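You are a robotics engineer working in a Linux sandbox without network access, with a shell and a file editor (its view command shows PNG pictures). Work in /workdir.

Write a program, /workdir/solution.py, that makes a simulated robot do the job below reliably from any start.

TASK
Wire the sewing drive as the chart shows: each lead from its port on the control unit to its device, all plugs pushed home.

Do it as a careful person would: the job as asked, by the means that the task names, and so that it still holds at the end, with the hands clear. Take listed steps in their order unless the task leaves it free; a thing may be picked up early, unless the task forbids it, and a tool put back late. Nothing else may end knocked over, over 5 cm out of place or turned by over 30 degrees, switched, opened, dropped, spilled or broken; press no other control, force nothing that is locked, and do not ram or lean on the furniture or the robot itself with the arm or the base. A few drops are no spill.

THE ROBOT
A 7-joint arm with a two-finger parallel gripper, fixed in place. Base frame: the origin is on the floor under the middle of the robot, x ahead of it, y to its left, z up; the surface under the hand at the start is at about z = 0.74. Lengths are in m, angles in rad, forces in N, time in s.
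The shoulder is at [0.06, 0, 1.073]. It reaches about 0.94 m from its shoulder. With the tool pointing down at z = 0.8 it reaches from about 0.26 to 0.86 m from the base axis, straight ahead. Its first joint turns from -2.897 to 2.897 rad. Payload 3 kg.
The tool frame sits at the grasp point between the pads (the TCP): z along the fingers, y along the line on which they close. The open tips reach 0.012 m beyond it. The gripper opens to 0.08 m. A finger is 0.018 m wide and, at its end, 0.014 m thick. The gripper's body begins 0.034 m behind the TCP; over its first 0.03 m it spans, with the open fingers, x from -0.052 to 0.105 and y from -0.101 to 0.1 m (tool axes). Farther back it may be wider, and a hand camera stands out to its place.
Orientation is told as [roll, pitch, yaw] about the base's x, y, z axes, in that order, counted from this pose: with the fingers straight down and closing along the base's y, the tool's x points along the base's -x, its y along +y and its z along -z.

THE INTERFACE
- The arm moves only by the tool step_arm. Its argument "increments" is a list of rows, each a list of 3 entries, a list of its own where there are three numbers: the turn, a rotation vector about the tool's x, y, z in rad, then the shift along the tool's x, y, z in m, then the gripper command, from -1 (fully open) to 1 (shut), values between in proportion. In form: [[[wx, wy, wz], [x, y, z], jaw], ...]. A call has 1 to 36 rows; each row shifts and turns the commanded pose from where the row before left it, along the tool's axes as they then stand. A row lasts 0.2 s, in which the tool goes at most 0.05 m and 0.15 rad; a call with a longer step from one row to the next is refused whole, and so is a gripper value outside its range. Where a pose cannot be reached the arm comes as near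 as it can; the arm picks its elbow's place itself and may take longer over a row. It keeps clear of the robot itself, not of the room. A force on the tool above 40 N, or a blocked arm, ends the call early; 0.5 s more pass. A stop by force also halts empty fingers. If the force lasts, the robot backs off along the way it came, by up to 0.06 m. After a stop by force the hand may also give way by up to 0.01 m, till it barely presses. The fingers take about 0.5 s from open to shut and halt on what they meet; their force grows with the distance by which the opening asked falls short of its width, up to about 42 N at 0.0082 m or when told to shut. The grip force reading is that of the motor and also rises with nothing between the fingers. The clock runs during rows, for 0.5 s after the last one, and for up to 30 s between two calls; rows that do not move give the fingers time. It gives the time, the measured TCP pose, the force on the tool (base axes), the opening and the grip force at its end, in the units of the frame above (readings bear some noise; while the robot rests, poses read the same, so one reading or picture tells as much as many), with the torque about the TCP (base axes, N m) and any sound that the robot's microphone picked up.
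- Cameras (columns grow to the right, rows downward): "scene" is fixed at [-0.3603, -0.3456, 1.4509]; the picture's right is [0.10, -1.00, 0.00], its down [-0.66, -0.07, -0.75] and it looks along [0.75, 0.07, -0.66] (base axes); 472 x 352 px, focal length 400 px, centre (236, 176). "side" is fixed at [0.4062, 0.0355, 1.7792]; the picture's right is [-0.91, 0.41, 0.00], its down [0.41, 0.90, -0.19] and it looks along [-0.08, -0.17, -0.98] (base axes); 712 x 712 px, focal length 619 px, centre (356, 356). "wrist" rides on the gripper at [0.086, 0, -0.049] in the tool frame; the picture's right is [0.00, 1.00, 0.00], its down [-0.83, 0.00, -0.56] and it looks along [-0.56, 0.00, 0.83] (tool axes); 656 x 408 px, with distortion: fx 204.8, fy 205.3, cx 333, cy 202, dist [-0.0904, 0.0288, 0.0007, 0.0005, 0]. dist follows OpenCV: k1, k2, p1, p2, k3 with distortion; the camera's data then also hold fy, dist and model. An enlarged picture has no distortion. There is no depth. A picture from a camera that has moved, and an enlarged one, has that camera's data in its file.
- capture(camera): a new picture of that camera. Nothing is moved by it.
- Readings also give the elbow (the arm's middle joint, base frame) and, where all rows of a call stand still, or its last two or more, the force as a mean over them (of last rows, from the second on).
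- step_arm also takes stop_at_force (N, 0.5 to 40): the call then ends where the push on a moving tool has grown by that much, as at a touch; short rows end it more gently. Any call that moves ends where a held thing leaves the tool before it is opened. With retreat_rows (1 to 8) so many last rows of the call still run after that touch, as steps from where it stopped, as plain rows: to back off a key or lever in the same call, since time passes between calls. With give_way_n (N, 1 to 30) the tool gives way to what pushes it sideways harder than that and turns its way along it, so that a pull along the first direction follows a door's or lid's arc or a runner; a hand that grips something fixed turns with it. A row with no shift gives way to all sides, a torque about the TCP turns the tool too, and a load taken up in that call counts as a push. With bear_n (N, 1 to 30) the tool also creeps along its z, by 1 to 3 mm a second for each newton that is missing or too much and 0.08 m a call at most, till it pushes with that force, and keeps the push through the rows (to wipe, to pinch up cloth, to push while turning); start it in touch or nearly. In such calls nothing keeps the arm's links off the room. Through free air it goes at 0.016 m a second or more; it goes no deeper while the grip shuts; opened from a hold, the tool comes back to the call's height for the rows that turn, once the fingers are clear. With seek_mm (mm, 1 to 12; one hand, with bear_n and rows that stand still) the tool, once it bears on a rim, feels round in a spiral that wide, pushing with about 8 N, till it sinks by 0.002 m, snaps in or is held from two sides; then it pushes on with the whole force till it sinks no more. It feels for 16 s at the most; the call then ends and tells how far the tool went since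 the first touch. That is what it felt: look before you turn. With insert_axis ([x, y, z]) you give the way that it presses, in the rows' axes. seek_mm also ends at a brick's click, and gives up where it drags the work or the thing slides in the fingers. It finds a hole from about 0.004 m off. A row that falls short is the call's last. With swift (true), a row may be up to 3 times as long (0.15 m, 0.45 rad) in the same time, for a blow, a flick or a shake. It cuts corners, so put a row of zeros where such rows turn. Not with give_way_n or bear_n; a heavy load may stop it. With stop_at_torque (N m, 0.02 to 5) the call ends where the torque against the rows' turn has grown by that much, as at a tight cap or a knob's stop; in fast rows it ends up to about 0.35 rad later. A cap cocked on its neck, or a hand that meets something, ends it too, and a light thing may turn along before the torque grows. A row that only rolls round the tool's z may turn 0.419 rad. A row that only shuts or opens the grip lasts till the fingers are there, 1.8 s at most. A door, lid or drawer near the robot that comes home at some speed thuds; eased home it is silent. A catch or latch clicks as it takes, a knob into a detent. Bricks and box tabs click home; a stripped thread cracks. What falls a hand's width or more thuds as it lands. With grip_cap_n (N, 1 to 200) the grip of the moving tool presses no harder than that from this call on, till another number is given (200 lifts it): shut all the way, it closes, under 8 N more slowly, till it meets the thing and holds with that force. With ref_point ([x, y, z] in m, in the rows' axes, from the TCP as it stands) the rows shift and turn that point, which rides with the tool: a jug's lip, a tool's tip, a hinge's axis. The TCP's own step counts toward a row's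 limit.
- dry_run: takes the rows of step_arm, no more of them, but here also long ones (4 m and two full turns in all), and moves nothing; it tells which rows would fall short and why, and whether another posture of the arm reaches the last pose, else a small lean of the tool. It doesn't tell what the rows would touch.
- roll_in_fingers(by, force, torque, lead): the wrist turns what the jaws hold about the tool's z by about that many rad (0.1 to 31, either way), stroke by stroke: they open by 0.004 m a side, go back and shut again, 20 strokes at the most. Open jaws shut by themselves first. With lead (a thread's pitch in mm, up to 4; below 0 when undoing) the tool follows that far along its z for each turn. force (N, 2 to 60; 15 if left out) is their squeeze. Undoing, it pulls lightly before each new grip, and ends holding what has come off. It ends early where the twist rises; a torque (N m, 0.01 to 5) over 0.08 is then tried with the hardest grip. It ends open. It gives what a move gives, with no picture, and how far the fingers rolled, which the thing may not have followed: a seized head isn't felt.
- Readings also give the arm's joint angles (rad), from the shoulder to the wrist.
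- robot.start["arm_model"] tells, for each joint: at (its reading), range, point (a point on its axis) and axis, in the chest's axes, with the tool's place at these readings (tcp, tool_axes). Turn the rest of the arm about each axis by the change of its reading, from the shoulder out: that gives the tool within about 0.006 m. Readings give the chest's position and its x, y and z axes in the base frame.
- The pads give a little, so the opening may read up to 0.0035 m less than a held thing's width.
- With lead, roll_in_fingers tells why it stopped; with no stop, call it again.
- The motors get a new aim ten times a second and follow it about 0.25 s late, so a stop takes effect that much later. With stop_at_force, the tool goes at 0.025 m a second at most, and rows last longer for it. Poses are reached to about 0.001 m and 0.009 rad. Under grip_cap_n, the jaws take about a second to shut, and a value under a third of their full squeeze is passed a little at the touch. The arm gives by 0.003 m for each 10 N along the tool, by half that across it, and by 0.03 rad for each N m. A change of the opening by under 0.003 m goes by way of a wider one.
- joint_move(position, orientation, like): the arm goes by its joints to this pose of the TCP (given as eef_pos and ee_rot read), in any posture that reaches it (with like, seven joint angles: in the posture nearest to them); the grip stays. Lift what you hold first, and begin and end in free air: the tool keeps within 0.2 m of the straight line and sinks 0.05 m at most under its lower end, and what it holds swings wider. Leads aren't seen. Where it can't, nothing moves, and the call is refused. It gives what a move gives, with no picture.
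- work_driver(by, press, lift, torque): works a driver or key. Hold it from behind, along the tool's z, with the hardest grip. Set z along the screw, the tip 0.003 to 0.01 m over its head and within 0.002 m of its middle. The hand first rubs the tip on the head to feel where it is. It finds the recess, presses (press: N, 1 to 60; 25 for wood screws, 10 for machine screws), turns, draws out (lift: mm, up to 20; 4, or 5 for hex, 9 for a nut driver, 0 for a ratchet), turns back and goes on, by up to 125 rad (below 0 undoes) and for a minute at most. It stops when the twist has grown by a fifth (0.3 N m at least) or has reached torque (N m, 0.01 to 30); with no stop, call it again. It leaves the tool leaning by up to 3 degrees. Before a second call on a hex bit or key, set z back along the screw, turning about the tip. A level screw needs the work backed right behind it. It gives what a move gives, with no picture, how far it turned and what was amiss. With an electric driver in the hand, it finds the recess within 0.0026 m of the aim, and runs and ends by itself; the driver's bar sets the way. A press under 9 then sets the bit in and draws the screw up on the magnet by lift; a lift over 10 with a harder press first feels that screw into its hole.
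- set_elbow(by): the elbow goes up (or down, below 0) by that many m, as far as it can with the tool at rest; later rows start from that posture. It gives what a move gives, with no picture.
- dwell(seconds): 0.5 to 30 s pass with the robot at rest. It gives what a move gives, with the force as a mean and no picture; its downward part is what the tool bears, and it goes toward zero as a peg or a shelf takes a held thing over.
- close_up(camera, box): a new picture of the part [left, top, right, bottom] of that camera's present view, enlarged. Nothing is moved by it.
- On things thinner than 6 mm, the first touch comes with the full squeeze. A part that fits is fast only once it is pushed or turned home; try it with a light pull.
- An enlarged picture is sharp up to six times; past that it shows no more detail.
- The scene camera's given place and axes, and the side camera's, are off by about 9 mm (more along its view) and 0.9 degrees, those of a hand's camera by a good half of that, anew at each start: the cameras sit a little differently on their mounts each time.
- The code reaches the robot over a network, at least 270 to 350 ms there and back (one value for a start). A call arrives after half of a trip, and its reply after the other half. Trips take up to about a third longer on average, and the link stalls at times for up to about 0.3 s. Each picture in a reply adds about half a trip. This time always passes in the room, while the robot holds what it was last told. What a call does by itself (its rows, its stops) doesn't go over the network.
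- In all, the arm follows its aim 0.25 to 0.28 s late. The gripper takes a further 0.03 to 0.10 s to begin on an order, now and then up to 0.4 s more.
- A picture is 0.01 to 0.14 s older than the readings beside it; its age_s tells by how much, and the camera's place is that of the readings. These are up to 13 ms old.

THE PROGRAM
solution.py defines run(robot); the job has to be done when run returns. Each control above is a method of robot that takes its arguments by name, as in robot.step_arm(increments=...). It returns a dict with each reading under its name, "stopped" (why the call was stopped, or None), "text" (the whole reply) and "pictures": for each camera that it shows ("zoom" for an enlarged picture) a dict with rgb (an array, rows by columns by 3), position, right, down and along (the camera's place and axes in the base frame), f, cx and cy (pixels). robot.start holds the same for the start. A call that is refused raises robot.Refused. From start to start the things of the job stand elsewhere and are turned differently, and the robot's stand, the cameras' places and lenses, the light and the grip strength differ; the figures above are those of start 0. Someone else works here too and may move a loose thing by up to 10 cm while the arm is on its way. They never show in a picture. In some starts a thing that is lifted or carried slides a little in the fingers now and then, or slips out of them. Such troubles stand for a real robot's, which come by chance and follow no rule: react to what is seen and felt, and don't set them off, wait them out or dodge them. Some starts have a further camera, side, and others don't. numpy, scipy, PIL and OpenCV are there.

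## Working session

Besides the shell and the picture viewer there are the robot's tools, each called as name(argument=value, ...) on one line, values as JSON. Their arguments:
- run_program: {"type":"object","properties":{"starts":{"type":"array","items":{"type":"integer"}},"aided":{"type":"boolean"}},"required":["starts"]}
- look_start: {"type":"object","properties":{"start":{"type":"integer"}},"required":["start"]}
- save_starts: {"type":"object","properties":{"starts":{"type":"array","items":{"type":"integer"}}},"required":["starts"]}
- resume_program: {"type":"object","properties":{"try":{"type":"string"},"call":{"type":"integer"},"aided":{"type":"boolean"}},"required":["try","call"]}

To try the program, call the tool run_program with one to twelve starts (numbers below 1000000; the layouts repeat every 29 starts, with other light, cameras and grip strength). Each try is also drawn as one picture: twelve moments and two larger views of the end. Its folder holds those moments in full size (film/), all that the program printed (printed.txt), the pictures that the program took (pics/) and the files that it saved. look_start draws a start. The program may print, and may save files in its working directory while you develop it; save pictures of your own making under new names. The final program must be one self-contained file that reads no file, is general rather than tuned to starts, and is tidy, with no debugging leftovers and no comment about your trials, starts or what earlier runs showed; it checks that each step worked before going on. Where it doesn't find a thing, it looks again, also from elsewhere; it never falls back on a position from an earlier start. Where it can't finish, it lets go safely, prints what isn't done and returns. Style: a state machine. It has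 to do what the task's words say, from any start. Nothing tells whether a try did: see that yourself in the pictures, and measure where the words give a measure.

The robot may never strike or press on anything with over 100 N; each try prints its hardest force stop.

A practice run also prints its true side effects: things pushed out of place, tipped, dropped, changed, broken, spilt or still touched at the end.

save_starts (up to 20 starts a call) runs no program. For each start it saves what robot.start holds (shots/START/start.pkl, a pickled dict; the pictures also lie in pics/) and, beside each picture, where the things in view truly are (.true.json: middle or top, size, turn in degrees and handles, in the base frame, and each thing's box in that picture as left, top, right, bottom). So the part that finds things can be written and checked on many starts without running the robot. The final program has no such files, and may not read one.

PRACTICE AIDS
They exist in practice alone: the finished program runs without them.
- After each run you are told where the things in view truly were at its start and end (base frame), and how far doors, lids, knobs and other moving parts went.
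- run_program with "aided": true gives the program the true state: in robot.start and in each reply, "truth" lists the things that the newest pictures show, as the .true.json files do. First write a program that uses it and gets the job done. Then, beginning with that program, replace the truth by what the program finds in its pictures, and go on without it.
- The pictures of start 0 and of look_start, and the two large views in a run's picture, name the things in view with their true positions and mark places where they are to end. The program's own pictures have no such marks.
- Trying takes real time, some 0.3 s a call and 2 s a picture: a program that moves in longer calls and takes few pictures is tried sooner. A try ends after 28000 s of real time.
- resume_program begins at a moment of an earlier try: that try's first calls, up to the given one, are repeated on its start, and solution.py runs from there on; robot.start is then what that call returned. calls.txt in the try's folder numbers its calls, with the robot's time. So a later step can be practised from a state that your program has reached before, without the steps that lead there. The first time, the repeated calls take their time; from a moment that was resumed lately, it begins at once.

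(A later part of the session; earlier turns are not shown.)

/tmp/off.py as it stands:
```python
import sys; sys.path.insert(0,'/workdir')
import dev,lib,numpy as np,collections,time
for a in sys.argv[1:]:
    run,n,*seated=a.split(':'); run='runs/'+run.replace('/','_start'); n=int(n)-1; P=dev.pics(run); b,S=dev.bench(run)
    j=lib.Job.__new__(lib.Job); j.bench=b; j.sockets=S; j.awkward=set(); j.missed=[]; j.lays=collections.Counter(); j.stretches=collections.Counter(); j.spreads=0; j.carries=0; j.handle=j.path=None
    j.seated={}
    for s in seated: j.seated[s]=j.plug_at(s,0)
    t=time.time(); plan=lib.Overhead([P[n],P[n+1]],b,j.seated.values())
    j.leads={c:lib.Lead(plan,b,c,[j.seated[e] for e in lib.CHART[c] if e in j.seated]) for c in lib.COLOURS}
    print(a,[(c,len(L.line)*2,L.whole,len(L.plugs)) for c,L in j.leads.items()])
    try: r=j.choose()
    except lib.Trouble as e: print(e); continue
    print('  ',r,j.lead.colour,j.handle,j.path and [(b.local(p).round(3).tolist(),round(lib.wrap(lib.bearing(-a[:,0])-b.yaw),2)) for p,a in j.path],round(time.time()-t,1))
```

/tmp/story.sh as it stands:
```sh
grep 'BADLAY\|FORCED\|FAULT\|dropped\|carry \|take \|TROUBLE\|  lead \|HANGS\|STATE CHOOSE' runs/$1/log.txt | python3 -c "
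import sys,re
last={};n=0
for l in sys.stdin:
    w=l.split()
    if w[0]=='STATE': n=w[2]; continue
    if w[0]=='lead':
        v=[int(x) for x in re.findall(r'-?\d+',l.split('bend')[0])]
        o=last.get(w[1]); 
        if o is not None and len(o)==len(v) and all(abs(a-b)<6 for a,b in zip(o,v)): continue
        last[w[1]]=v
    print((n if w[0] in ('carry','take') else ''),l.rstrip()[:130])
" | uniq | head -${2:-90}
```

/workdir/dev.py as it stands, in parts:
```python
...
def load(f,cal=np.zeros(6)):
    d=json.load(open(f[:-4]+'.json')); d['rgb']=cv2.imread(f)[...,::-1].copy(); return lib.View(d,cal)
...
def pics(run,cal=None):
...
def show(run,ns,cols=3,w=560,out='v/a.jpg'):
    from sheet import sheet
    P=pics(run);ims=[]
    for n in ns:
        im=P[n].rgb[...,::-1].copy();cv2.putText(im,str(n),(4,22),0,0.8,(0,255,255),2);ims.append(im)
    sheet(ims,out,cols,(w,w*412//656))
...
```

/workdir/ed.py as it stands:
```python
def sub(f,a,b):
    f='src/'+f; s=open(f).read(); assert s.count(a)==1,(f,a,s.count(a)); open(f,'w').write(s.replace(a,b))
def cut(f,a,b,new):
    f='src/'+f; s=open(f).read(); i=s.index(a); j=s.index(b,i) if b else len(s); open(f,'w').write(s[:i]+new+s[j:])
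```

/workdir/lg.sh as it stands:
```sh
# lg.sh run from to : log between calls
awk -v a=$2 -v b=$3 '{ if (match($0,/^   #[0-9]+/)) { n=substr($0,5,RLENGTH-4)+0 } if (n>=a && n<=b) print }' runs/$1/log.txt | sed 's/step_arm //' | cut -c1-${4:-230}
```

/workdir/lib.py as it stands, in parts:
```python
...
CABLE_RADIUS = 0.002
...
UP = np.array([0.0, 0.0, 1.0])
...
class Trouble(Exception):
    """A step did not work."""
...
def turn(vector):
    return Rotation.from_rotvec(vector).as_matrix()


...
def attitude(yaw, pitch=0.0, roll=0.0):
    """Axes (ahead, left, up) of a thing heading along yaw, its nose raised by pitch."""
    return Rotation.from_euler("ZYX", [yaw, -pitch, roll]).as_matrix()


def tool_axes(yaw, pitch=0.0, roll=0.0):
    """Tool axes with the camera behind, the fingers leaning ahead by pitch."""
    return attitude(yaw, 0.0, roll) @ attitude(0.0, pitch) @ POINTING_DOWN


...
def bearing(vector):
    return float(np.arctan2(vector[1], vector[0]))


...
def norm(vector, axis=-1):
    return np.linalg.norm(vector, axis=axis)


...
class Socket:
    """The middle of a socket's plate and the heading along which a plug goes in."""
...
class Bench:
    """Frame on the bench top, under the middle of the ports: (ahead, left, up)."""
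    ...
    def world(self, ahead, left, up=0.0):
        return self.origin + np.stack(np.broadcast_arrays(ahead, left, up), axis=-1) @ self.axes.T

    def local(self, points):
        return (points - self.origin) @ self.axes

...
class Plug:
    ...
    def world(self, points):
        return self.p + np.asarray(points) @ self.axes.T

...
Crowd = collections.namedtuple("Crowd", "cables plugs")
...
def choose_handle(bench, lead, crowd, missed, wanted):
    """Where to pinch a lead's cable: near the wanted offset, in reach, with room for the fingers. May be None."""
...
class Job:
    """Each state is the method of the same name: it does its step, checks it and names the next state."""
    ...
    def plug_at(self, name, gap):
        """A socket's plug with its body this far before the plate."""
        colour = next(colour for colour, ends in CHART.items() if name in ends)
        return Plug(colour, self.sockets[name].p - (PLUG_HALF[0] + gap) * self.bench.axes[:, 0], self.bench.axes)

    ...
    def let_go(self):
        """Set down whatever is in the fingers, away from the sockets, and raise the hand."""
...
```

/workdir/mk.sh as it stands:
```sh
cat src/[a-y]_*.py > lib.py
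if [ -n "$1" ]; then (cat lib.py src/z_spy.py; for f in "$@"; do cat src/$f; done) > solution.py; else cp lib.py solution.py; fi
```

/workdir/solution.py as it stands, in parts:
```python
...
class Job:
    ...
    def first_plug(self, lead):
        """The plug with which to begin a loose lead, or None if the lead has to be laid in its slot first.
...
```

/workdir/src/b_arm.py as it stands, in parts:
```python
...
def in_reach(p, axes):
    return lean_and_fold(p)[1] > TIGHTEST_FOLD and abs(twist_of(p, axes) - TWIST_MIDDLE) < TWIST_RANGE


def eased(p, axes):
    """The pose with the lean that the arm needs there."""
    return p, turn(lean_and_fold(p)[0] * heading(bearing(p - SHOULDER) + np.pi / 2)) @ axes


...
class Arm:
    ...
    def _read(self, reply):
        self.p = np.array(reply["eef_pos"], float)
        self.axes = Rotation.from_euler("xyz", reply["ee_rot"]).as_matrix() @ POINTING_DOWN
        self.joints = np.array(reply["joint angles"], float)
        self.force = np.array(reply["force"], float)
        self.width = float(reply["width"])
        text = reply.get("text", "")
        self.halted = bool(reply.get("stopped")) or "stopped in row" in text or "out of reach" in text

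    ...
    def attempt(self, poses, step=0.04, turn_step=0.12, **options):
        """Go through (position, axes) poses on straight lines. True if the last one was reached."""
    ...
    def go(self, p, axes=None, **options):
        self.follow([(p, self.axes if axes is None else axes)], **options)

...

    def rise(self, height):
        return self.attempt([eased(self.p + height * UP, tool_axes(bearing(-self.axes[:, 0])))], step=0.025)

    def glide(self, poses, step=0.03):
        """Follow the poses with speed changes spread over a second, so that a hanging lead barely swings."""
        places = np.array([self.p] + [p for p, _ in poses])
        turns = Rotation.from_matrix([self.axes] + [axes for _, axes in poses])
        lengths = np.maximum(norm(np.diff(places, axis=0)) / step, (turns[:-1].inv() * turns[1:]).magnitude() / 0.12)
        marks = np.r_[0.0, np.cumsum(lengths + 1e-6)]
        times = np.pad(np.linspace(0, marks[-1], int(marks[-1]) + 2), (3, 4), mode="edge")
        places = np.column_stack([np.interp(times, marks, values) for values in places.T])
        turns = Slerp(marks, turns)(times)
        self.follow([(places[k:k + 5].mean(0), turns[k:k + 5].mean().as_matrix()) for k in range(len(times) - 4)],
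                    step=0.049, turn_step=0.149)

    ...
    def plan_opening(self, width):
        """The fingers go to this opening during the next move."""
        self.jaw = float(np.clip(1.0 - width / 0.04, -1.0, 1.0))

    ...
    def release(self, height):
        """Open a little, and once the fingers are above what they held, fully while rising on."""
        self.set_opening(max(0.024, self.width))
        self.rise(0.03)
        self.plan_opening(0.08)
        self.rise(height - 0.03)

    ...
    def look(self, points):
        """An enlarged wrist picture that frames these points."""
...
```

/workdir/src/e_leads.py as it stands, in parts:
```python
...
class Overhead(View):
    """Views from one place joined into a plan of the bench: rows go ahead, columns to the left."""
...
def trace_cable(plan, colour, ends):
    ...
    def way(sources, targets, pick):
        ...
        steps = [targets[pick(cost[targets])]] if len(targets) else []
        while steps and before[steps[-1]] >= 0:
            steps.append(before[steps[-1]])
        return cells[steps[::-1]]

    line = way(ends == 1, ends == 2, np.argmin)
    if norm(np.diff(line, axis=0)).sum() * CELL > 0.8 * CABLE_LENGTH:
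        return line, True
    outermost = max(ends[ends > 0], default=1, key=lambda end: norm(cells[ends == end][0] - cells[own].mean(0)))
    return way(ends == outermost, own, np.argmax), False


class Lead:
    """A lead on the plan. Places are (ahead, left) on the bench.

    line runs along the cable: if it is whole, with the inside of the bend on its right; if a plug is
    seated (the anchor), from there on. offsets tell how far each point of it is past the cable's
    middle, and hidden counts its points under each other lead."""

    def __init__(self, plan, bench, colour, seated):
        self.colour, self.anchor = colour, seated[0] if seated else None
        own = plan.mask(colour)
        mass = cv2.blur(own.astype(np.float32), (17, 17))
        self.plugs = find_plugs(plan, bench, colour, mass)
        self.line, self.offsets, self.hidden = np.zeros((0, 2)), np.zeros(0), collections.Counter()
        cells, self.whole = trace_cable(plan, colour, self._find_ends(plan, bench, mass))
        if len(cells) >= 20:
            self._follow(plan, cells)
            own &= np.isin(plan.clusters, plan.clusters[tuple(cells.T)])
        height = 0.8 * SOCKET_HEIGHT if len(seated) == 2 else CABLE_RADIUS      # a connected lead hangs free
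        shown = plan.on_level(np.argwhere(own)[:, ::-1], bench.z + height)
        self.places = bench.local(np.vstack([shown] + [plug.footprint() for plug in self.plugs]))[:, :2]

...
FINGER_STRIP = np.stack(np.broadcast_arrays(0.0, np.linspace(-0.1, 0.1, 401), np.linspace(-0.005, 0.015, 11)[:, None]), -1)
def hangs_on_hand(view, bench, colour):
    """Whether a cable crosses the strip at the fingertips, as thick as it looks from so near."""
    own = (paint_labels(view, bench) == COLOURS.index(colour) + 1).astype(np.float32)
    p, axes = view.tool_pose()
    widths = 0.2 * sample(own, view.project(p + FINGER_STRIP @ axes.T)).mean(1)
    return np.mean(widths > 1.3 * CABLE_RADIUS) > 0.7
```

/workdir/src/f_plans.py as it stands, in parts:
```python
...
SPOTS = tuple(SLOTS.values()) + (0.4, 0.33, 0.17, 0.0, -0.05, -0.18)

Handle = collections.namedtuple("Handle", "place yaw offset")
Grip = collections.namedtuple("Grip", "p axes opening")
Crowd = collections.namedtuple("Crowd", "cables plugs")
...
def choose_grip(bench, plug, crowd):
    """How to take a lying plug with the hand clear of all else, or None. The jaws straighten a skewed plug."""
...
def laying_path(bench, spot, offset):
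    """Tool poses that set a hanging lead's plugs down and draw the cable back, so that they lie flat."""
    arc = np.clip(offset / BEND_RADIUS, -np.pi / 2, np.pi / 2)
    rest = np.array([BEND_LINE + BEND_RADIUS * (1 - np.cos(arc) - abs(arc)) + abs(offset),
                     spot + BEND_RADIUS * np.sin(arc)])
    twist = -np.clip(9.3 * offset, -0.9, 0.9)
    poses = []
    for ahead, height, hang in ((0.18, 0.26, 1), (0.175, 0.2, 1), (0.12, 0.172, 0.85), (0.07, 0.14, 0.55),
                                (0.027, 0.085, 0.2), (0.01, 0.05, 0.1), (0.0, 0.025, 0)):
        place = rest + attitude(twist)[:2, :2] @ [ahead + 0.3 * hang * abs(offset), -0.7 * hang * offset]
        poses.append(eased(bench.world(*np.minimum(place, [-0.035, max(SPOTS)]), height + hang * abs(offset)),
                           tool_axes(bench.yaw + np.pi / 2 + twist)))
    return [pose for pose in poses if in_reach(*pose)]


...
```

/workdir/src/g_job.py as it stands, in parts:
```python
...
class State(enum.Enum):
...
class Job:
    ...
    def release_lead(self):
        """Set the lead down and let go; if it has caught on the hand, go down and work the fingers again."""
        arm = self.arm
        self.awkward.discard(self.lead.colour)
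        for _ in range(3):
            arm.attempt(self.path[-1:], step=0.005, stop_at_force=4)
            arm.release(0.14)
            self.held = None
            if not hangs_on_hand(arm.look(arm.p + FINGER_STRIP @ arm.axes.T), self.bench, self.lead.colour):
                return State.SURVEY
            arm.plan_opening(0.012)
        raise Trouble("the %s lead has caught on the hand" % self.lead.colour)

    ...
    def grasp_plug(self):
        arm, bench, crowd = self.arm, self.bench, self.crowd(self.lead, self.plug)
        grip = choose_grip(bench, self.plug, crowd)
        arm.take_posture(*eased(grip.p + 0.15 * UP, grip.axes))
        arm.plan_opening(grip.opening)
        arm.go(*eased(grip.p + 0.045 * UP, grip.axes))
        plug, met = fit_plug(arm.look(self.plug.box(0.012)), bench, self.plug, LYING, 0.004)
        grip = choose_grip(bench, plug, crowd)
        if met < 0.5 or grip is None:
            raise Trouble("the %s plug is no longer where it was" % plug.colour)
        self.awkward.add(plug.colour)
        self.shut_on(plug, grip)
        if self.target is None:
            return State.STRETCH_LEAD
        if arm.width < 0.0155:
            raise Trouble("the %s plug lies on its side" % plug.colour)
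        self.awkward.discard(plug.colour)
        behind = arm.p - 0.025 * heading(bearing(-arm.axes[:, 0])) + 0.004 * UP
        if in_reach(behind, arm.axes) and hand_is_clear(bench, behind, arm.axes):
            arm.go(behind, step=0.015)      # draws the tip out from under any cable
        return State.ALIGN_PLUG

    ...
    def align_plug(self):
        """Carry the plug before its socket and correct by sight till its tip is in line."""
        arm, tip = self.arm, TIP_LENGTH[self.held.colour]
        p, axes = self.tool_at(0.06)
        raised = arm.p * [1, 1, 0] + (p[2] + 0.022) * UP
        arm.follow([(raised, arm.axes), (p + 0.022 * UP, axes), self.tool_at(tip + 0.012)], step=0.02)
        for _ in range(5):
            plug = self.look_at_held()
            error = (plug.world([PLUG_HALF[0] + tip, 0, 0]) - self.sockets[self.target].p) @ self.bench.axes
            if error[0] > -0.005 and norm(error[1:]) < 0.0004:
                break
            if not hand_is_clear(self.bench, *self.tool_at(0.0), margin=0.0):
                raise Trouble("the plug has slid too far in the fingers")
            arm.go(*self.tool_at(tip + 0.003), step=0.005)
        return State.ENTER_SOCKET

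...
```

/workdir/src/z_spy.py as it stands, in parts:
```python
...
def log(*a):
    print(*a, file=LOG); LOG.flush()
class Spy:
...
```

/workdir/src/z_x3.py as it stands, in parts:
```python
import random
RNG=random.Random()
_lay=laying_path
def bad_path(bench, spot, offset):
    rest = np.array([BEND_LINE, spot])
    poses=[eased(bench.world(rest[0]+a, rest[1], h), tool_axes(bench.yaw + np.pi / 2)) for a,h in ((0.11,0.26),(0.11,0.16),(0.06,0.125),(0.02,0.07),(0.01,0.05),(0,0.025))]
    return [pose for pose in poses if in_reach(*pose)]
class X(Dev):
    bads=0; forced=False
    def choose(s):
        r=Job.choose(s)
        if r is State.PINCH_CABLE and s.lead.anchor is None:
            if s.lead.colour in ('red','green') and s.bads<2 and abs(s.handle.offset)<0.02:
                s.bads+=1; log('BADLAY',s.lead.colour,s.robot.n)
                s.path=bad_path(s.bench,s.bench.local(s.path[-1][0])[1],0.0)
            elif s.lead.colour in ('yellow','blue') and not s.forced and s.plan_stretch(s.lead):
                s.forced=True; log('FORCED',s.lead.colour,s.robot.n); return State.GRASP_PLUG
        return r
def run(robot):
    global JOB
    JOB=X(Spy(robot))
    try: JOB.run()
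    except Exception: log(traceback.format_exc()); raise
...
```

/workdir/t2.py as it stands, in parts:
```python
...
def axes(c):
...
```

```bash
cd /workdir; python3 -c "
import dev; dev.show('runs/025_start49',[36,55,68,73],cols=2,w=640)"; ls runs/025_start49/film; grep -n 'heard' runs/025_start49/log.txt | cut -c1-60 | head
```

```text
00_0s.png
01_35s.png
02_88s.png
03_114s.png
04_168s.png
05_266s.png
06_374s.png
07_539s.png
08_751s.png
09_880s.png
10_1030s.png
11_1188s.png
103:   #69 step_arm t=166.0 p=[0.0147, 0.5809, 0.7638] q=[1.
350:   #234 step_arm t=559.0 p=[0.2808, 0.5289, 0.7853] q=[1
398:   #261 step_arm t=613.4 p=[0.4204, 0.3893, 0.7852] q=[0
444:   #288 step_arm t=669.1 p=[0.5918, 0.2171, 0.7855] q=[0
502:   #320 step_arm t=726.2 p=[0.4507, 0.3573, 0.7851] q=[0
563:   #355 step_arm t=781.7 p=[0.2091, 0.5984, 0.7836] q=[1
613:   #384 step_arm t=831.5 p=[0.3572, 0.4508, 0.7855] q=[1
```

View /workdir/v/a.jpg

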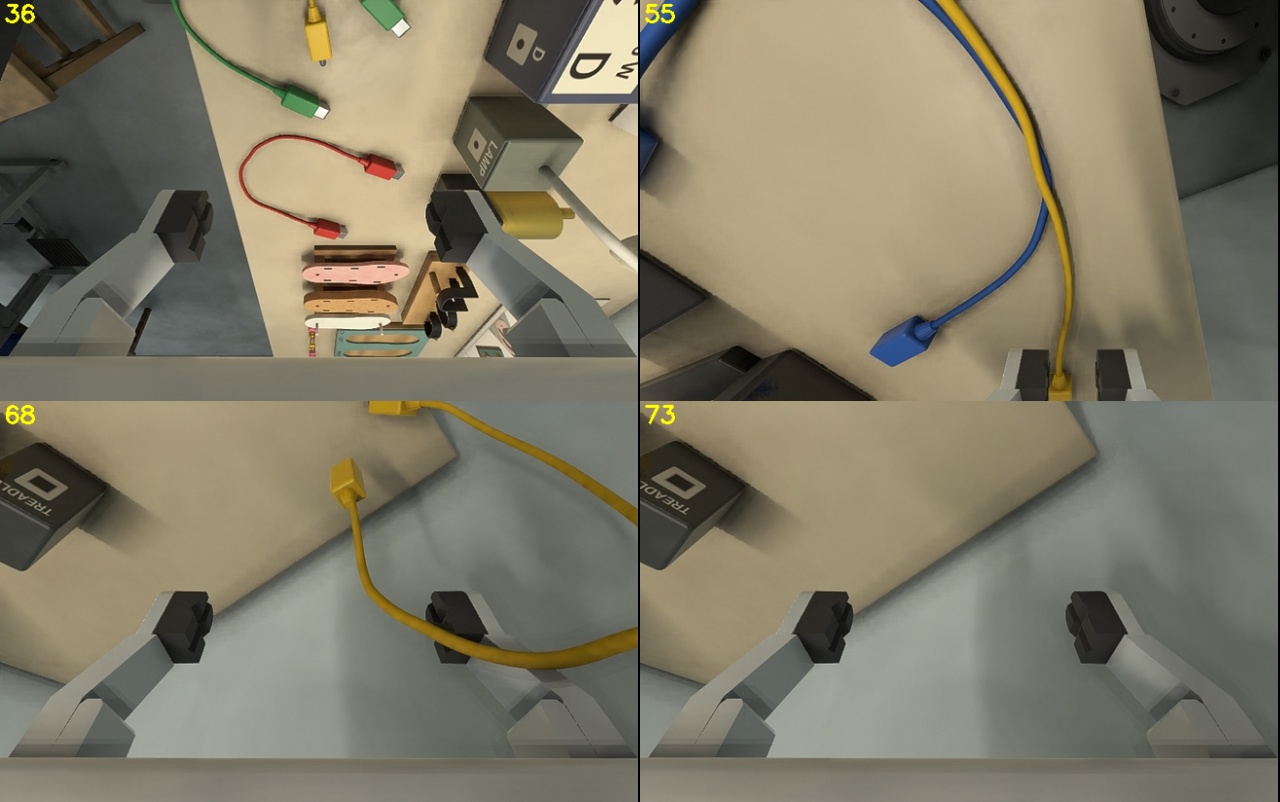

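```bash
cd /workdir; cat > /tmp/e13.py <<'E'
from ed import *
sub('e_leads.py','return np.mean(widths > 1.3 * CABLE_RADIUS) > 0.7','return np.mean((widths > 1.3 * CABLE_RADIUS) & (widths < 8 * CABLE_RADIUS)) > 0.7')
cut('f_plans.py','    poses = []\n    for ahead, height, hang','    return [pose for pose in poses if in_reach(*pose)]','''    ahead, height, hang = np.transpose(LAYING)
    places = rest + np.c_[ahead + 0.4 * hang * abs(offset), -0.7 * hang * offset] @ attitude(-twist)[:2, :2]
    places[:, 1] -= max(0.0, places[:, 1].max() - max(SPOTS))
    points = bench.world(np.minimum(places[:, 0], -0.035), places[:, 1], height + hang * abs(offset))
    poses = [eased(p, tool_axes(bench.yaw + np.pi / 2 + twist)) for p in points]
''')
sub('f_plans.py','''
Handle = collections''','''
# The way down to the bend line, which keeps the cable taut once the plugs touch the bench:
# distance ahead of the line, height, and the share of the lead that still hangs.
LAYING = ((0.18, 0.26, 1), (0.175, 0.2, 1), (0.12, 0.172, 0.85), (0.07, 0.14, 0.55),
          (0.027, 0.085, 0.2), (0.01, 0.05, 0.1), (0.0, 0.025, 0))

Handle = collections''')
cut('g_job.py','''        """Set the lead down and let go''','''        raise Trouble("the %s lead has caught''','''        """Set the lead down and let go; if it has caught on the hand, do so again farther from the edge."""
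        arm, bench, poses = self.arm, self.bench, self.path[-1:]
        self.awkward.discard(self.lead.colour)
        for _ in range(3):
            arm.attempt(poses, step=0.005, stop_at_force=4)
            arm.release(0.14)
            self.held = None
            if not hangs_on_hand(arm.look(arm.p + FINGER_STRIP @ arm.axes.T), bench, self.lead.colour):
                return State.SURVEY
            arm.plan_opening(0.012)
            poses = [eased(bench.world(-0.15, bench.local(arm.p)[1], height), tool_axes(bearing(-arm.axes[:, 0])))
                     for height in (0.16, 0.03)]
''')
sub('g_job.py','''        self.awkward.add(plug.colour)
        self.shut_on''','''        self.shut_on''')
sub('g_job.py','''        grip = choose_grip(bench, self.plug, crowd)
        arm.take_posture''','''        grip = choose_grip(bench, self.plug, crowd)
        self.awkward.add(self.plug.colour)
        arm.take_posture''')
sub('g_job.py','''            arm.go(behind, step=0.015) ''','''            arm.go(*eased(behind, arm.axes), step=0.015) ''')
sub('g_job.py','''[(raised, arm.axes), (p + 0.022 * UP, axes),''','''[eased(raised, arm.axes), (p + 0.022 * UP, axes),''')
cut('b_arm.py','    def rise(self','    def glide','''    def rise(self, height):
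        """Go straight up; if a joint is at its end, bring the elbow up and try once more."""
        pose = eased(self.p + height * UP, tool_axes(bearing(-self.axes[:, 0])))
        if not self.attempt([pose], step=0.025):
            self._read(self.robot.set_elbow(by=0.3))
            self.attempt([pose], step=0.025)

''')
E
PYTHONPATH=. python3 /tmp/e13.py; cat src/z_res.py mkres.py; grep -n 'rise(' src/[a-g]*.py; sed -n 497,504p runs/025_start116/calls.txt | cut -c1-150
```

```text
def restore(j):
    j.arm.correction=np.array([-0.0054706025191122, 7.1923967966887e-05, 0.001064148477311427, -0.0003243034241042444, 0.0026472191354561256, -0.002906937845057856])
    j.sockets={n:Socket(np.array(p),y) for n,(p,y) in {'A': ([0.37103257232499937, 0.463675710596136, 0.7761523582507457], 0.790363051238097), 'B': ([0.40229935765547403, 0.4327178661120959, 0.7761523582507457], 0.790363051238097), 'C': ([0.4335661429859487, 0.40176002162805574, 0.7761523582507457], 0.790363051238097), 'D': ([0.46483292831642337, 0.37080217714401564, 0.7761523582507457], 0.790363051238097), 'treadle': ([0.22297976519803683, 0.6112607207785854, 0.7761523582507457], 0.793713801476842), 'motor': ([0.2939354673985204, 0.5410928744740304, 0.7761523582507457], 0.7888403675138937), 'lamp': ([0.5305686308367863, 0.3040489895307912, 0.7761523582507457], 0.7955408863817826), 'lift': ([0.6052387440271209, 0.23036340783201914, 0.7761523582507457], 0.791700759654314)}.items()}
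    j.bench=Bench(j.sockets); j.bench.colour=np.array([200.0, 184.0, 165.0])
    for n in ['lamp', 'lift']: j.seated[n]=j.plug_at(n,0.0)
    j.arm.plan_opening(j.arm.width)
# mkres.py RUN seated,names  -> src/z_res.py holding the state of that run
import sys,pickle,numpy as np
L=pickle.load(open('runs/%s/log.pkl'%sys.argv[1],'rb'))
seated=[s for s in (sys.argv[2] if len(sys.argv)>2 else '').split(',') if s]
open('src/z_res.py','w').write('''
def restore(j):
    j.arm.correction=np.array(%r)
    j.sockets={n:Socket(np.array(p),y) for n,(p,y) in %r.items()}
    j.bench=Bench(j.sockets); j.bench.colour=np.array(%r)
    for n in %r: j.seated[n]=j.plug_at(n,0.0)
    j.arm.plan_opening(j.arm.width)
'''%(L['cal'].tolist(),{n:(p.tolist(),float(y)) for n,(p,y) in L['sockets'].items()},L['colour'].tolist(),seated))
src/b_arm.py:108:    def rise(self, height):
src/b_arm.py:164:        self.rise(0.03)
src/b_arm.py:166:        self.rise(height - 0.03)
src/g_job.py:146:        self.arm.rise(0.08)
497 1188.0 s step_arm
498 1190.3 s step_arm
499 1191.7 s step_arm
500 1192.8 s step_arm
501 1194.3 s step_arm
502 1196.3 s joint_move
503 1197.6 s step_arm
504 1199.8 s step_arm
```

```bash
cd /workdir; cat > mkres2.py <<'E'
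import sys,pickle,re,numpy as np
T=[]
for a in sys.argv[1:]:
    run,call,*seated=a.split(':'); L=pickle.load(open('runs/%s/log.pkl'%run,'rb')); ls=open('runs/%s/log.txt'%run).read().split('\n')
    if call=='last': call=[re.match(r'   #(\d+)',l).group(1) for l in ls if 'joint_move' in l][-1]
    l=[l for l in ls if l.startswith('   #%s '%call)][0]; p=eval(re.search(r'p=(\[.*?\])',l).group(1)); t=float(re.search(r't=([\d.]+)',l).group(1)); print(run,call,p,t)
    T.append((t,L['cal'].tolist(),{n:(p.tolist(),float(y)) for n,(p,y) in L['sockets'].items()},L['colour'].tolist(),seated))
open('src/z_res.py','w').write('''
TABLE=%r
class R(Dev):
    def find_ports(j):
        t,cal,S,col,seated=min(TABLE,key=lambda r:abs(r[0]-j.robot.start['time']+0.5))
        j.arm.correction=np.array(cal); j.sockets={n:Socket(np.array(p),y) for n,(p,y) in S.items()}
        j.bench=Bench(j.sockets); j.bench.colour=np.array(col)
        for n in seated: j.seated[n]=j.plug_at(n,0.0)
        j.arm.plan_opening(j.arm.width); j.goal=len(seated)+1 if seated else 0
        return State.RECOVER
    def choose(j):
        r=Job.choose(j)
        if r is State.GRASP_PLUG and j.target and len(j.seated)>=j.goal: print('READY',j.carries); return State.DONE
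        return r
    def finish(j): j.let_go()
def run(robot):
    global JOB
    JOB=R(Spy(robot))
    try: JOB.run()
    except Exception: log(traceback.format_exc()); raise
    log('END',len(JOB.seated),'troubles',JOB.troubles,'calls',JOB.robot.n)
'''%T)
E
python3 mkres2.py 025_start116:499:motor:C:lamp 023_start4:last 023_start49:last 023_start6:last 023_start65:last 022_start64:136 022_start49:144; sh mk.sh z_dev5.py z_res.py; python3 /tmp/off.py 022/64:138
```

```text
025_start116 499 [0.3665, -0.2039, 0.7794] 1191.7
023_start4 212 [0.2583, 0.3988, 1.0845] 474.1
023_start49 110 [0.3265, 0.3996, 1.0847] 249.3
023_start6 215 [0.329, 0.3986, 1.0847] 491.7
023_start65 304 [0.294, 0.3618, 1.0845] 669.0
022_start64 136 [0.3274, 0.3985, 1.085] 325.4
022_start49 144 [0.3271, 0.3995, 1.0842] 342.0
022/64:138 [('green', 284, True, 2), ('yellow', 286, True, 2), ('red', 196, False, 2), ('blue', 286, True, 2)]
   State.PINCH_CABLE red Handle(place=array([-0.1774997 ,  0.02768873]), yaw=2.944208157486681, offset=np.float64(-0.07999999999999999)) [([-0.048, 0.21, 0.34], 2.31), ([-0.052, 0.207, 0.28], 2.31), ([-0.09, 0.16, 0.24], 2.31), ([-0.123, 0.107, 0.184], 2.31), ([-0.149, 0.056, 0.101], 2.31), ([-0.16, 0.038, 0.058], 2.31), ([-0.166, 0.025, 0.025], 2.31)] 11.3
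```

resume_program(try="025_start116", call=499, aided=true)

```text
start 116: the program ran to its end; ended at 1786 s after 253 calls; force stops 1, the hardest at 40 N; side effects: none; picture: runs/026_start116/film.png
truly, at the start (base frame, m): green lead middle [0.211, -0.243, 0.743]; green plug middle [0.317, -0.207, 0.748], turned -106.0 degrees; green plug middle [0.281, -0.331, 0.748], turned -106.0 degrees; yellow lead middle [0.423, -0.004, 0.743]; yellow plug middle [0.53, -0.038, 0.748], turned -144.0 degrees; yellow plug middle [0.425, -0.115, 0.748], turned -144.0 degrees; red lead middle [0.037, -0.31, 0.741]; red plug middle [0.143, -0.274, 0.748], turned -106.0 degrees; red plug middle [0.107, -0.399, 0.748], turned -106.0 degrees; blue lead middle [0.367, -0.049, 0.744]; blue plug middle [0.469, -0.097, 0.748], turned -150.0 degrees; blue plug middle [0.354, -0.16, 0.748], turned -151.0 degrees
truly, at the end (base frame, m): green lead middle [0.273, -0.135, 0.743]; green plug middle [0.356, -0.2, 0.748], turned -160.0 degrees; green plug middle [0.288, -0.226, 0.748], turned -130.0 degrees; yellow lead middle [0.281, -0.228, 0.752]; yellow plug middle [0.361, -0.273, 0.757], turned 159.0 degrees; yellow plug middle [0.245, -0.327, 0.748], turned -158.0 degrees; red lead middle [0.413, -0.093, 0.756]; red plug middle [0.53, -0.142, 0.777], turned -135.0 degrees; red plug middle [0.404, -0.19, 0.748], turned -138.0 degrees; blue lead middle [0.114, -0.339, 0.744]; blue plug middle [0.227, -0.349, 0.748], turned -139.0 degrees; blue plug middle [0.114, -0.463, 0.748], turned -145.0 degrees
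T 8 SURVEY a move was cut short
T 20 CHOOSE the free yellow plug cannot be taken
T 32 CHOOSE the free yellow plug cannot be taken
T 44 CHOOSE the free yellow plug cannot be taken
T 56 CHOOSE the free yellow plug cannot be taken
T 68 CHOOSE the free yellow plug cannot be taken
```

resume_program(try="023_start4", call=212, aided=true)

```text
start 4: the program ran to its end; ended at 506 s after 17 calls; force stops 0; side effects: none; picture: runs/027_start4/film.png
truly, at the start (base frame, m): green lead middle [0.221, 0.25, 0.743]; green plug middle [0.294, 0.329, 0.748], turned -80.0 degrees; green plug middle [0.329, 0.213, 0.748], turned -76.0 degrees; yellow lead middle [0.096, 0.372, 0.745]; yellow plug middle [0.092, 0.482, 0.748], turned -33.0 degrees; yellow plug middle [0.202, 0.413, 0.748], turned -35.0 degrees; red lead middle [0.418, 0.052, 0.743]; red plug middle [0.373, 0.155, 0.748], turned -12.0 degrees; red plug middle [0.501, 0.129, 0.748], turned -12.0 degrees; blue lead middle [0.148, 0.346, 0.744]; blue plug middle [0.168, 0.462, 0.748], turned -38.0 degrees; blue plug middle [0.24, 0.372, 0.748], turned -31.0 degrees
truly, at the end (base frame, m): green lead middle [-0.054, 0.582, 0.748]; green plug middle [-0.001, 0.606, 0.748], turned -118.0 degrees; green plug middle [0.019, 0.638, 0.751], turned -18.0 degrees; yellow lead middle [0.3, 0.226, 0.743]; yellow plug middle [0.33, 0.321, 0.748], turned -54.0 degrees; yellow plug middle [0.397, 0.262, 0.748], turned -35.0 degrees; red lead middle [0.172, 0.355, 0.743]; red plug middle [0.208, 0.451, 0.748], turned -54.0 degrees; red plug middle [0.267, 0.392, 0.748], turned -35.0 degrees; blue lead middle [0.404, 0.121, 0.743]; blue plug middle [0.44, 0.215, 0.748], turned -55.0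 degrees; blue plug middle [0.501, 0.153, 0.748], turned -38.0 degrees
READY 0
```

resume_program(try="023_start49", call=110, aided=true)

```text
start 49: the program ran to its end; ended at 362 s after 50 calls; force stops 0; side effects: none; picture: runs/028_start49/film.png
truly, at the start (base frame, m): green lead middle [0.302, 0.25, 0.743]; green plug middle [0.386, 0.317, 0.748], turned -87.0 degrees; green plug middle [0.401, 0.213, 0.748], turned -74.0 degrees; yellow lead middle [0.117, 0.511, 0.743]; yellow plug middle [0.125, 0.622, 0.748], turned -40.0 degrees; yellow plug middle [0.225, 0.538, 0.748], turned -40.0 degrees; red lead middle [0.457, 0.119, 0.743]; red plug middle [0.521, 0.212, 0.748], turned -70.0 degrees; red plug middle [0.566, 0.09, 0.748], turned -70.0 degrees; blue lead middle [0.252, 0.363, 0.743]; blue plug middle [0.247, 0.472, 0.748], turned -36.0 degrees; blue plug middle [0.358, 0.404, 0.748], turned -34.0 degrees; wiring chart middle [0.589, 0.634, 0.873], turned -54.0 degrees
truly, at the end (base frame, m): green lead middle [0.118, 0.482, 0.743]; green plug middle [0.157, 0.572, 0.748], turned -59.0 degrees; green plug middle [0.214, 0.52, 0.748], turned -35.0 degrees; yellow lead middle [0.371, 0.224, 0.743]; yellow plug middle [0.402, 0.315, 0.748], turned -63.0 degrees; yellow plug middle [0.463, 0.26, 0.748], turned -26.0 degrees; red lead middle [0.241, 0.356, 0.743]; red plug middle [0.278, 0.443, 0.748], turned -62.0 degrees; red plug middle [0.337, 0.396, 0.748], turned -35.0 degrees; blue lead middle [0.473, 0.121, 0.743]; blue plug middle [0.503, 0.218, 0.748], turned -52.0 degrees; blue plug middle [0.567, 0.16, 0.748], turned -34.0 degrees
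READY 2
```

resume_program(try="022_start64", call=136, aided=true)

```text
start 64: the program ran to its end; ended at 340 s after 11 calls; force stops 0; side effects: none; picture: runs/029_start64/film.png
truly, at the start (base frame, m): green lead middle [0.368, 0.192, 0.743]; green plug middle [0.358, 0.305, 0.748], turned -30.0 degrees; green plug middle [0.47, 0.239, 0.748], turned -30.0 degrees; yellow lead middle [0.076, 0.556, 0.743]; yellow plug middle [0.115, 0.661, 0.748], turned -56.0 degrees; yellow plug middle [0.188, 0.553, 0.748], turned -56.0 degrees; red lead middle [0.471, 0.057, 0.743]; red plug middle [0.476, 0.17, 0.748], turned -37.0 degrees; red plug middle [0.579, 0.091, 0.748], turned -37.0 degrees; blue lead middle [0.193, 0.383, 0.743]; blue plug middle [0.268, 0.466, 0.748], turned -78.0 degrees; blue plug middle [0.295, 0.339, 0.748], turned -78.0 degrees; pink footbed middle [0.657, 0.057, 0.762], turned -45.0 degrees; cork midsole middle [0.721, -0.007, 0.766], turned -45.0 degrees; sole board middle [0.721, -0.007, 0.75], turned -45.0 degrees; heel strap middle [0.767, 0.145, 0.771], turned -45.0 degrees
truly, at the end (base frame, m): green lead middle [0.12, 0.481, 0.743]; green plug middle [0.166, 0.564, 0.748], turned -65.0 degrees; green plug middle [0.198, 0.528, 0.748], turned -20.0 degrees; yellow lead middle [0.37, 0.223, 0.743]; yellow plug middle [0.404, 0.314, 0.748], turned -64.0 degrees; yellow plug middle [0.459, 0.26, 0.748], turned -22.0 degrees; red lead middle [0.24, 0.354, 0.743]; red plug middle [0.277, 0.444, 0.748], turned -59.0 degrees; red plug middle [0.328, 0.399, 0.748], turned -27.0 degrees; blue lead middle [0.474, 0.119, 0.743]; blue plug middle [0.516, 0.199, 0.748], turned -72.0 degrees;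 blue plug middle [0.558, 0.158, 0.748], turned -22.0 degrees
READY 0
```

```bash
cd /workdir; sh lg.sh 026_start116 0 12 380 | grep -v '  lead'; for r in 027_start4 028_start49 029_start64; do echo == $r; sh /tmp/story.sh $r 14; done
```

```text
STATE FIND_PORTS 0
STATE RECOVER 0
   #1 t=1176.3 p=[0.3667, -0.204, 0.7793] q=[0.15, 0.68, -0.94, 2.43, -1.9, -0.57, 2.07] F=[-0.5, 0.0, -0.9] w=0.024 ['mean force: [-0.04, 0.43, -0.42]']
   #2 t=1177.3 p=[0.3655, -0.2039, 0.7809] q=[0.15, 0.68, -0.95, 2.43, -1.91, -0.57, 2.07] F=[0.4, 0.1, -0.1] w=0.024 ['out of reach, approached as far as the arm can: row 1 (row 1: joint 6, 7 at its end (1 is at the shoulder); short by 0.013 m and 0.035 rad)']
   #3 set_elbow t=1178.5 p=[0.3655, -0.2039, 0.7808] q=[0.15, 0.68, -0.95, 2.43, -1.91, -0.57, 2.07] F=[0.0, -0.8, -0.6] w=0.024 ['out of reach, approached as far as the arm can: row 1']
   #4 t=1179.5 p=[0.3653, -0.2027, 0.7828] q=[0.16, 0.67, -0.96, 2.44, -1.92, -0.57, 2.08] F=[0.3, 0.7, 0.0] w=0.024 ['out of reach, approached as far as the arm can: row 1 (row 1: joint 6, 7 at its end (1 is at the shoulder); short by 0.013 m and 0.035 rad)']
   #5 t=1181.1 p=[0.3641, -0.2029, 0.7874] q=[0.16, 0.66, -0.96, 2.44, -1.92, -0.57, 2.06] F=[-0.2, 0.8, -0.5] w=0.0793 ['out of reach, approached as far as the arm can: row 1 (row 1: joint 6, 7 at its end (1 is at the shoulder); short by 0.017 m and 0.017 rad)']
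   #6 set_elbow t=1182.2 p=[0.3641, -0.2029, 0.7874] q=[0.16, 0.66, -0.96, 2.44, -1.92, -0.57, 2.06] F=[-0.1, -0.2, 0.5] w=0.0793 ['out of reach, approached as far as the arm can: row 1']
   #7 t=1183.2 p=[0.3633, -0.2031, 0.7906] q=[0.17, 0.65, -0.98, 2.44, -1.93, -0.57, 2.07] F=[0.2, -0.2, 0.3] w=0.0793 ['out of reach, approached as far as the arm can: row 1 (row 1: joint 6, 7 at its end (1 is at the shoulder); short by 0.018 m and 0.017 rad)']
STATE SURVEY 7
   #8 joint_move t=1185.2 p=[0.419, -0.2516, 0.7866] q=[0.07, 0.53, -0.81, 2.44, -1.65, -0.22, 1.92] F=[-0.8, 0.2, 2.4] w=0.0793 ['stops so far: 1, the hardest at 40 N', 'stopped: the force on the tool passed its limit at 40 N (the readings are from after the stop); the commanded pose is now the measured one']
TROUBLE SURVEY a move was cut short
STATE RECOVER 8
   #9 t=1186.5 p=[0.4193, -0.2514, 0.7869] q=[0.07, 0.53, -0.81, 2.44, -1.65, -0.21, 1.92] F=[-0.9, 0.4, -0.2] w=0.0793 ['mean force: [-0.32, 0.19, -0.39]', 'stops so far: 1, the hardest at 40 N']
   #10 t=1189.0 p=[0.4194, -0.2512, 0.8173] q=[-1.05, 0.25, 0.39, 2.59, -0.28, 0.33, 0.44] F=[-0.1, 0.1, -0.7] w=0.0793 ['stops so far: 1, the hardest at 40 N']
   #11 t=1191.2 p=[0.4201, -0.2516, 0.9205] q=[-1.08, -0.07, 0.48, 2.59, 0.06, 0.61, 0.19] F=[0.6, 0.0, 1.0] w=0.0793 ['stops so far: 1, the hardest at 40 N']
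STATE SURVEY 11
   #12 joint_move t=1193.5 p=[0.3988, -0.1867, 1.0851] q=[-0.36, -0.29, -0.17, 2.3, 0.04, 1.46, 0.26] F=[0.8, 0.2, 0.0] w=0.0793 ['stops so far: 1, the hardest at 40 N']
== 027_start4
     lead green [(-111, 381, -75), (-76, 390, 17)] bend 0 len 0 {}
     lead yellow [(-78, -57, -11), (-73, -145, 10)] bend [-217.0, -105.0] len 284 {}
     lead red [(-74, 123, -8), (-74, 38, 9)] bend [-215.0, 81.0] len 286 {}
     lead blue [(-77, -209, -11), (-77, -296, 7)] bend [-215.0, -247.0] len 286 {}
== 028_start49
     lead green [(-76, 294, -14), (-72, 217, 11)] bend [-216.0, 257.0] len 284 {}
     lead yellow [(-82, -62, -19), (-78, -144, 19)] bend [-217.0, -103.0] len 286 {}
     lead red [(-80, 449, -8), (-73, 382, 22)] bend [-216.0, 398.0] len 288 {}
     lead blue [(-81, 160, 12), (-51, 33, 8)] bend [-196.0, 70.0] len 288 {}
6     carry blue [-0.215 -0.25   0.025] handle [-0.196  0.07 ] 102 s -0.0
     lead blue [(-80, -200, -6), (-75, -287, 11)] bend [-215.0, -248.0] len 286 {}
26     carry red [-0.215  0.08   0.025] handle [-0.215  0.398] 92 s -0.0
     lead red [(-81, 118, -17), (-72, 42, 9)] bend [-216.0, 81.0] len 286 {}
== 029_start64
     lead green [(-75, 282, -21), (-78, 233, 26)] bend [-216.0, 256.0] len 286 {}
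     lead yellow [(-82, -64, -21), (-82, -141, 23)] bend [-218.0, -102.0] len 286 {}
     lead red [(-81, 119, -14), (-77, 50, 17)] bend [-218.0, 81.0] len 286 {}
     lead blue [(-85, -224, -29), (-84, -283, 22)] bend [-217.0, -248.0] len 286 {}
```

```bash
cd /workdir; cat > /tmp/e14.py <<'E'
from ed import *
cut('b_arm.py','    def rise(self','    def glide','''    def rise(self, height):
        """Go straight up; if the wrist is bent as far as it goes, lean the tool towards the forearm."""
        p, axes = eased(self.p + height * UP, tool_axes(bearing(-self.axes[:, 0])))
        if not self.attempt([(p, axes)], step=0.025):
            forearm = (self.p - self.elbow) / norm(self.p - self.elbow)
            self.attempt([(p, turn(0.6 * np.cross(self.axes[:, 2], forearm)) @ self.axes)], step=0.01)

''')
sub('b_arm.py','''        self.force = np.array(reply["force"], float)
''','''        self.elbow = np.array(reply["elbow"], float)
''')
cut('e_leads.py','    outermost = max(','\n\nclass Lead','''    legs = [way(ends == end, own, np.argmax) for end in (1, 2)]
    return max((leg for leg in legs if len(leg) >= 20), default=cells[:0],
               key=lambda leg: norm(leg[0] - cells[own].mean(0))), False
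''')
sub('e_leads.py','        if len(cells) >= 20:\n','        if len(cells):\n')
E
PYTHONPATH=. python3 /tmp/e14.py; grep -n '\.force' src/[a-g]*.py; python3 mkres2.py 025_start116:499; cat >> src/z_res.py <<'E'
R.choose=lambda j: State.DONE
E
sh mk.sh z_dev5.py z_res.py; python3 - <<'E'
import dev,lib
run='runs/027_start4'; P=dev.pics(run); b,S=dev.bench(run); n=[n for n in sorted(P) if n+1 in P][0]
o=lib.Overhead([P[n],P[n+1]],b,[]); L=lib.Lead(o,b,'green',[]); print(len(L.line)*2,L.whole,lib.choose_handle(b,L,lib.Crowd(L.line[:0],L.line[:0]),[],-0.08))
E
```

```text
025_start116 499 [0.3665, -0.2039, 0.7794] 1191.7
250 False Handle(place=array([-0.21386206,  0.41853812]), yaw=1.2178336916401733, offset=np.float64(0.027999999999999997))
```

resume_program(try="025_start116", call=499, aided=true)

```text
start 116: the program ran to its end; ended at 1206 s after 19 calls; force stops 0; side effects: none; picture: runs/030_start116/film.png
truly, at the start (base frame, m): green lead middle [0.211, -0.243, 0.743]; green plug middle [0.317, -0.207, 0.748], turned -106.0 degrees; green plug middle [0.281, -0.331, 0.748], turned -106.0 degrees; yellow lead middle [0.423, -0.004, 0.743]; yellow plug middle [0.53, -0.038, 0.748], turned -144.0 degrees; yellow plug middle [0.425, -0.115, 0.748], turned -144.0 degrees; red lead middle [0.037, -0.31, 0.741]; red plug middle [0.143, -0.274, 0.748], turned -106.0 degrees; red plug middle [0.107, -0.399, 0.748], turned -106.0 degrees; blue lead middle [0.367, -0.049, 0.744]; blue plug middle [0.469, -0.097, 0.748], turned -150.0 degrees; blue plug middle [0.354, -0.16, 0.748], turned -151.0 degrees
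truly, at the end (base frame, m): green lead middle [0.273, -0.135, 0.743]; green plug middle [0.356, -0.2, 0.748], turned -160.0 degrees; green plug middle [0.288, -0.226, 0.748], turned -130.0 degrees; yellow lead middle [0.281, -0.227, 0.751]; yellow plug middle [0.361, -0.272, 0.757], turned 157.0 degrees; yellow plug middle [0.245, -0.327, 0.748], turned -159.0 degrees; red lead middle [0.413, -0.093, 0.756]; red plug middle [0.53, -0.142, 0.777], turned -135.0 degrees; red plug middle [0.404, -0.19, 0.748], turned -138.0 degrees; blue lead middle [0.114, -0.339, 0.744]; blue plug middle [0.227, -0.349, 0.748], turned -139.0 degrees; blue plug middle [0.114, -0.463, 0.748], turned -145.0 degrees
T 5 SURVEY it found no way there; nothing moved
```

```bash
cd /workdir; r=$(ls runs | tail -1); echo $r; sh lg.sh $r 0 12 330 | grep -v '  lead'
```

```text
030_start116
STATE FIND_PORTS 0
STATE RECOVER 0
   #1 t=1176.3 p=[0.3667, -0.204, 0.7793] q=[0.15, 0.68, -0.94, 2.43, -1.9, -0.57, 2.07] F=[0.2, 0.0, -0.1] w=0.024 ['mean force: [-0.04, -0.24, 0.17]']
   #2 t=1177.3 p=[0.3658, -0.204, 0.7808] q=[0.15, 0.68, -0.95, 2.43, -1.91, -0.57, 2.07] F=[-0.8, -0.4, -0.4] w=0.024 ['out of reach, approached as far as the arm can: row 1 (row 1: joint 6, 7 at its end (1 is at the shoulder); short by 0.013 m and 0.035 rad)']
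   #3 t=1179.2 p=[0.3671, -0.2036, 0.8098] q=[0.36, 0.52, -1.1, 2.56, -1.91, -0.36, 2.07] F=[0.1, -0.7, -0.7] w=0.024 
   #4 t=1180.4 p=[0.3657, -0.2031, 0.8302] q=[0.51, 0.65, -1.28, 2.54, -1.89, -0.57, 2.09] F=[-0.3, -0.2, 0.5] w=0.0795 ['out of reach, approached as far as the arm can: row 2 (row 2: joint 6, 7 at its end (1 is at the shoulder); short by 0.023 m and 0.052 rad)']
   #5 t=1181.9 p=[0.3646, -0.2046, 0.8466] q=[0.61, 0.65, -1.39, 2.57, -1.88, -0.57, 2.08] F=[-0.4, -0.9, 0.4] w=0.0795 ['out of reach, approached as far as the arm can: row 3 (row 3: joint 6, 7 at its end (1 is at the shoulder); short by 0.01 m and 0.017 rad)']
STATE SURVEY 5
   REFUSED joint_move it found no way there; nothing moved
TROUBLE SURVEY it found no way there; nothing moved
STATE RECOVER 5
   #6 t=1183.5 p=[0.3646, -0.2046, 0.8465] q=[0.61, 0.65, -1.39, 2.57, -1.88, -0.57, 2.08] F=[0.9, -0.8, -0.9] w=0.0795 ['mean force: [0.29, 0.15, 0.18]']
   #7 t=1184.5 p=[0.3646, -0.2046, 0.8465] q=[0.61, 0.65, -1.39, 2.57, -1.88, -0.57, 2.08] F=[-0.1, 0.3, -0.8] w=0.0795 ['out of reach, approached as far as the arm can: row 1 (row 1: joint 6, 7 at its end (1 is at the shoulder); short by 0.015 m and 0.105 rad)']
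   #8 t=1186.6 p=[0.3639, -0.2048, 0.8768] q=[0.92, 0.61, -1.65, 2.67, -1.87, -0.42, 2.08] F=[0.8, -0.2, -0.2] w=0.0795 
   #9 t=1187.6 p=[0.3632, -0.2052, 0.8821] q=[0.86, 0.71, -1.64, 2.65, -1.84, -0.58, 2.06] F=[0.2, 0.5, -0.4] w=0.0795 ['out of reach, approached as far as the arm can: row 1 (row 1: joint 6, 7 at its end (1 is at the shoulder); short by 0.006 m and 0.052 rad)']
   #10 t=1189.7 p=[0.3636, -0.2051, 0.92] q=[1.1, 0.87, -1.85, 2.73, -1.78, -0.58, 2.06] F=[-0.3, -0.2, -0.4] w=0.0795 
STATE SURVEY 10
   #11 joint_move t=1193.9 p=[0.3986, -0.1869, 1.0857] q=[-0.37, -0.29, -0.16, 2.3, 0.04, 1.46, 0.26] F=[-0.6, -0.3, -0.4] w=0.0795 
   #12 close_up wrist
```

```bash
cd /workdir; cat > /tmp/e15.py <<'E'
from ed import *
cut('b_arm.py','        if not self.attempt([(p, axes)], step=0.025):\n            forearm','    def glide','''        for _ in range(3):
            if self.attempt([(p, axes)], step=0.025):
                break
            forearm = (self.p - self.elbow) / norm(self.p - self.elbow)
            axes = turn(0.6 * np.cross(self.axes[:, 2], forearm)) @ self.axes

''')
E
PYTHONPATH=. python3 /tmp/e15.py
python3 - <<'E'
s=open('/workdir/src/z_x3.py').read()
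s=s.replace('((0.11,0.26),(0.11,0.16),(0.06,0.125),(0.02,0.07),(0.01,0.05),(0,0.025))','((0.085,0.26),(0.085,0.12),(0.05,0.09),(0.02,0.06),(0.01,0.05),(0,0.025))').replace('forced=False','forced=True')
s=s.replace("        return r\ndef run","        if r is State.GRASP_PLUG and len(s.seated)==0 and all(s.first_plug(l) and l.whole for l in s.leads.values()): print('READY',s.carries); return State.DONE\n        return r\n    def finish(s): s.let_go()\ndef run")
open('/workdir/src/z_x3.py','w').write(s)
E
sh mk.sh z_dev5.py z_x3.py; python3 -c "import ast;ast.parse(open('solution.py').read())"
```

```text
(no output)
```

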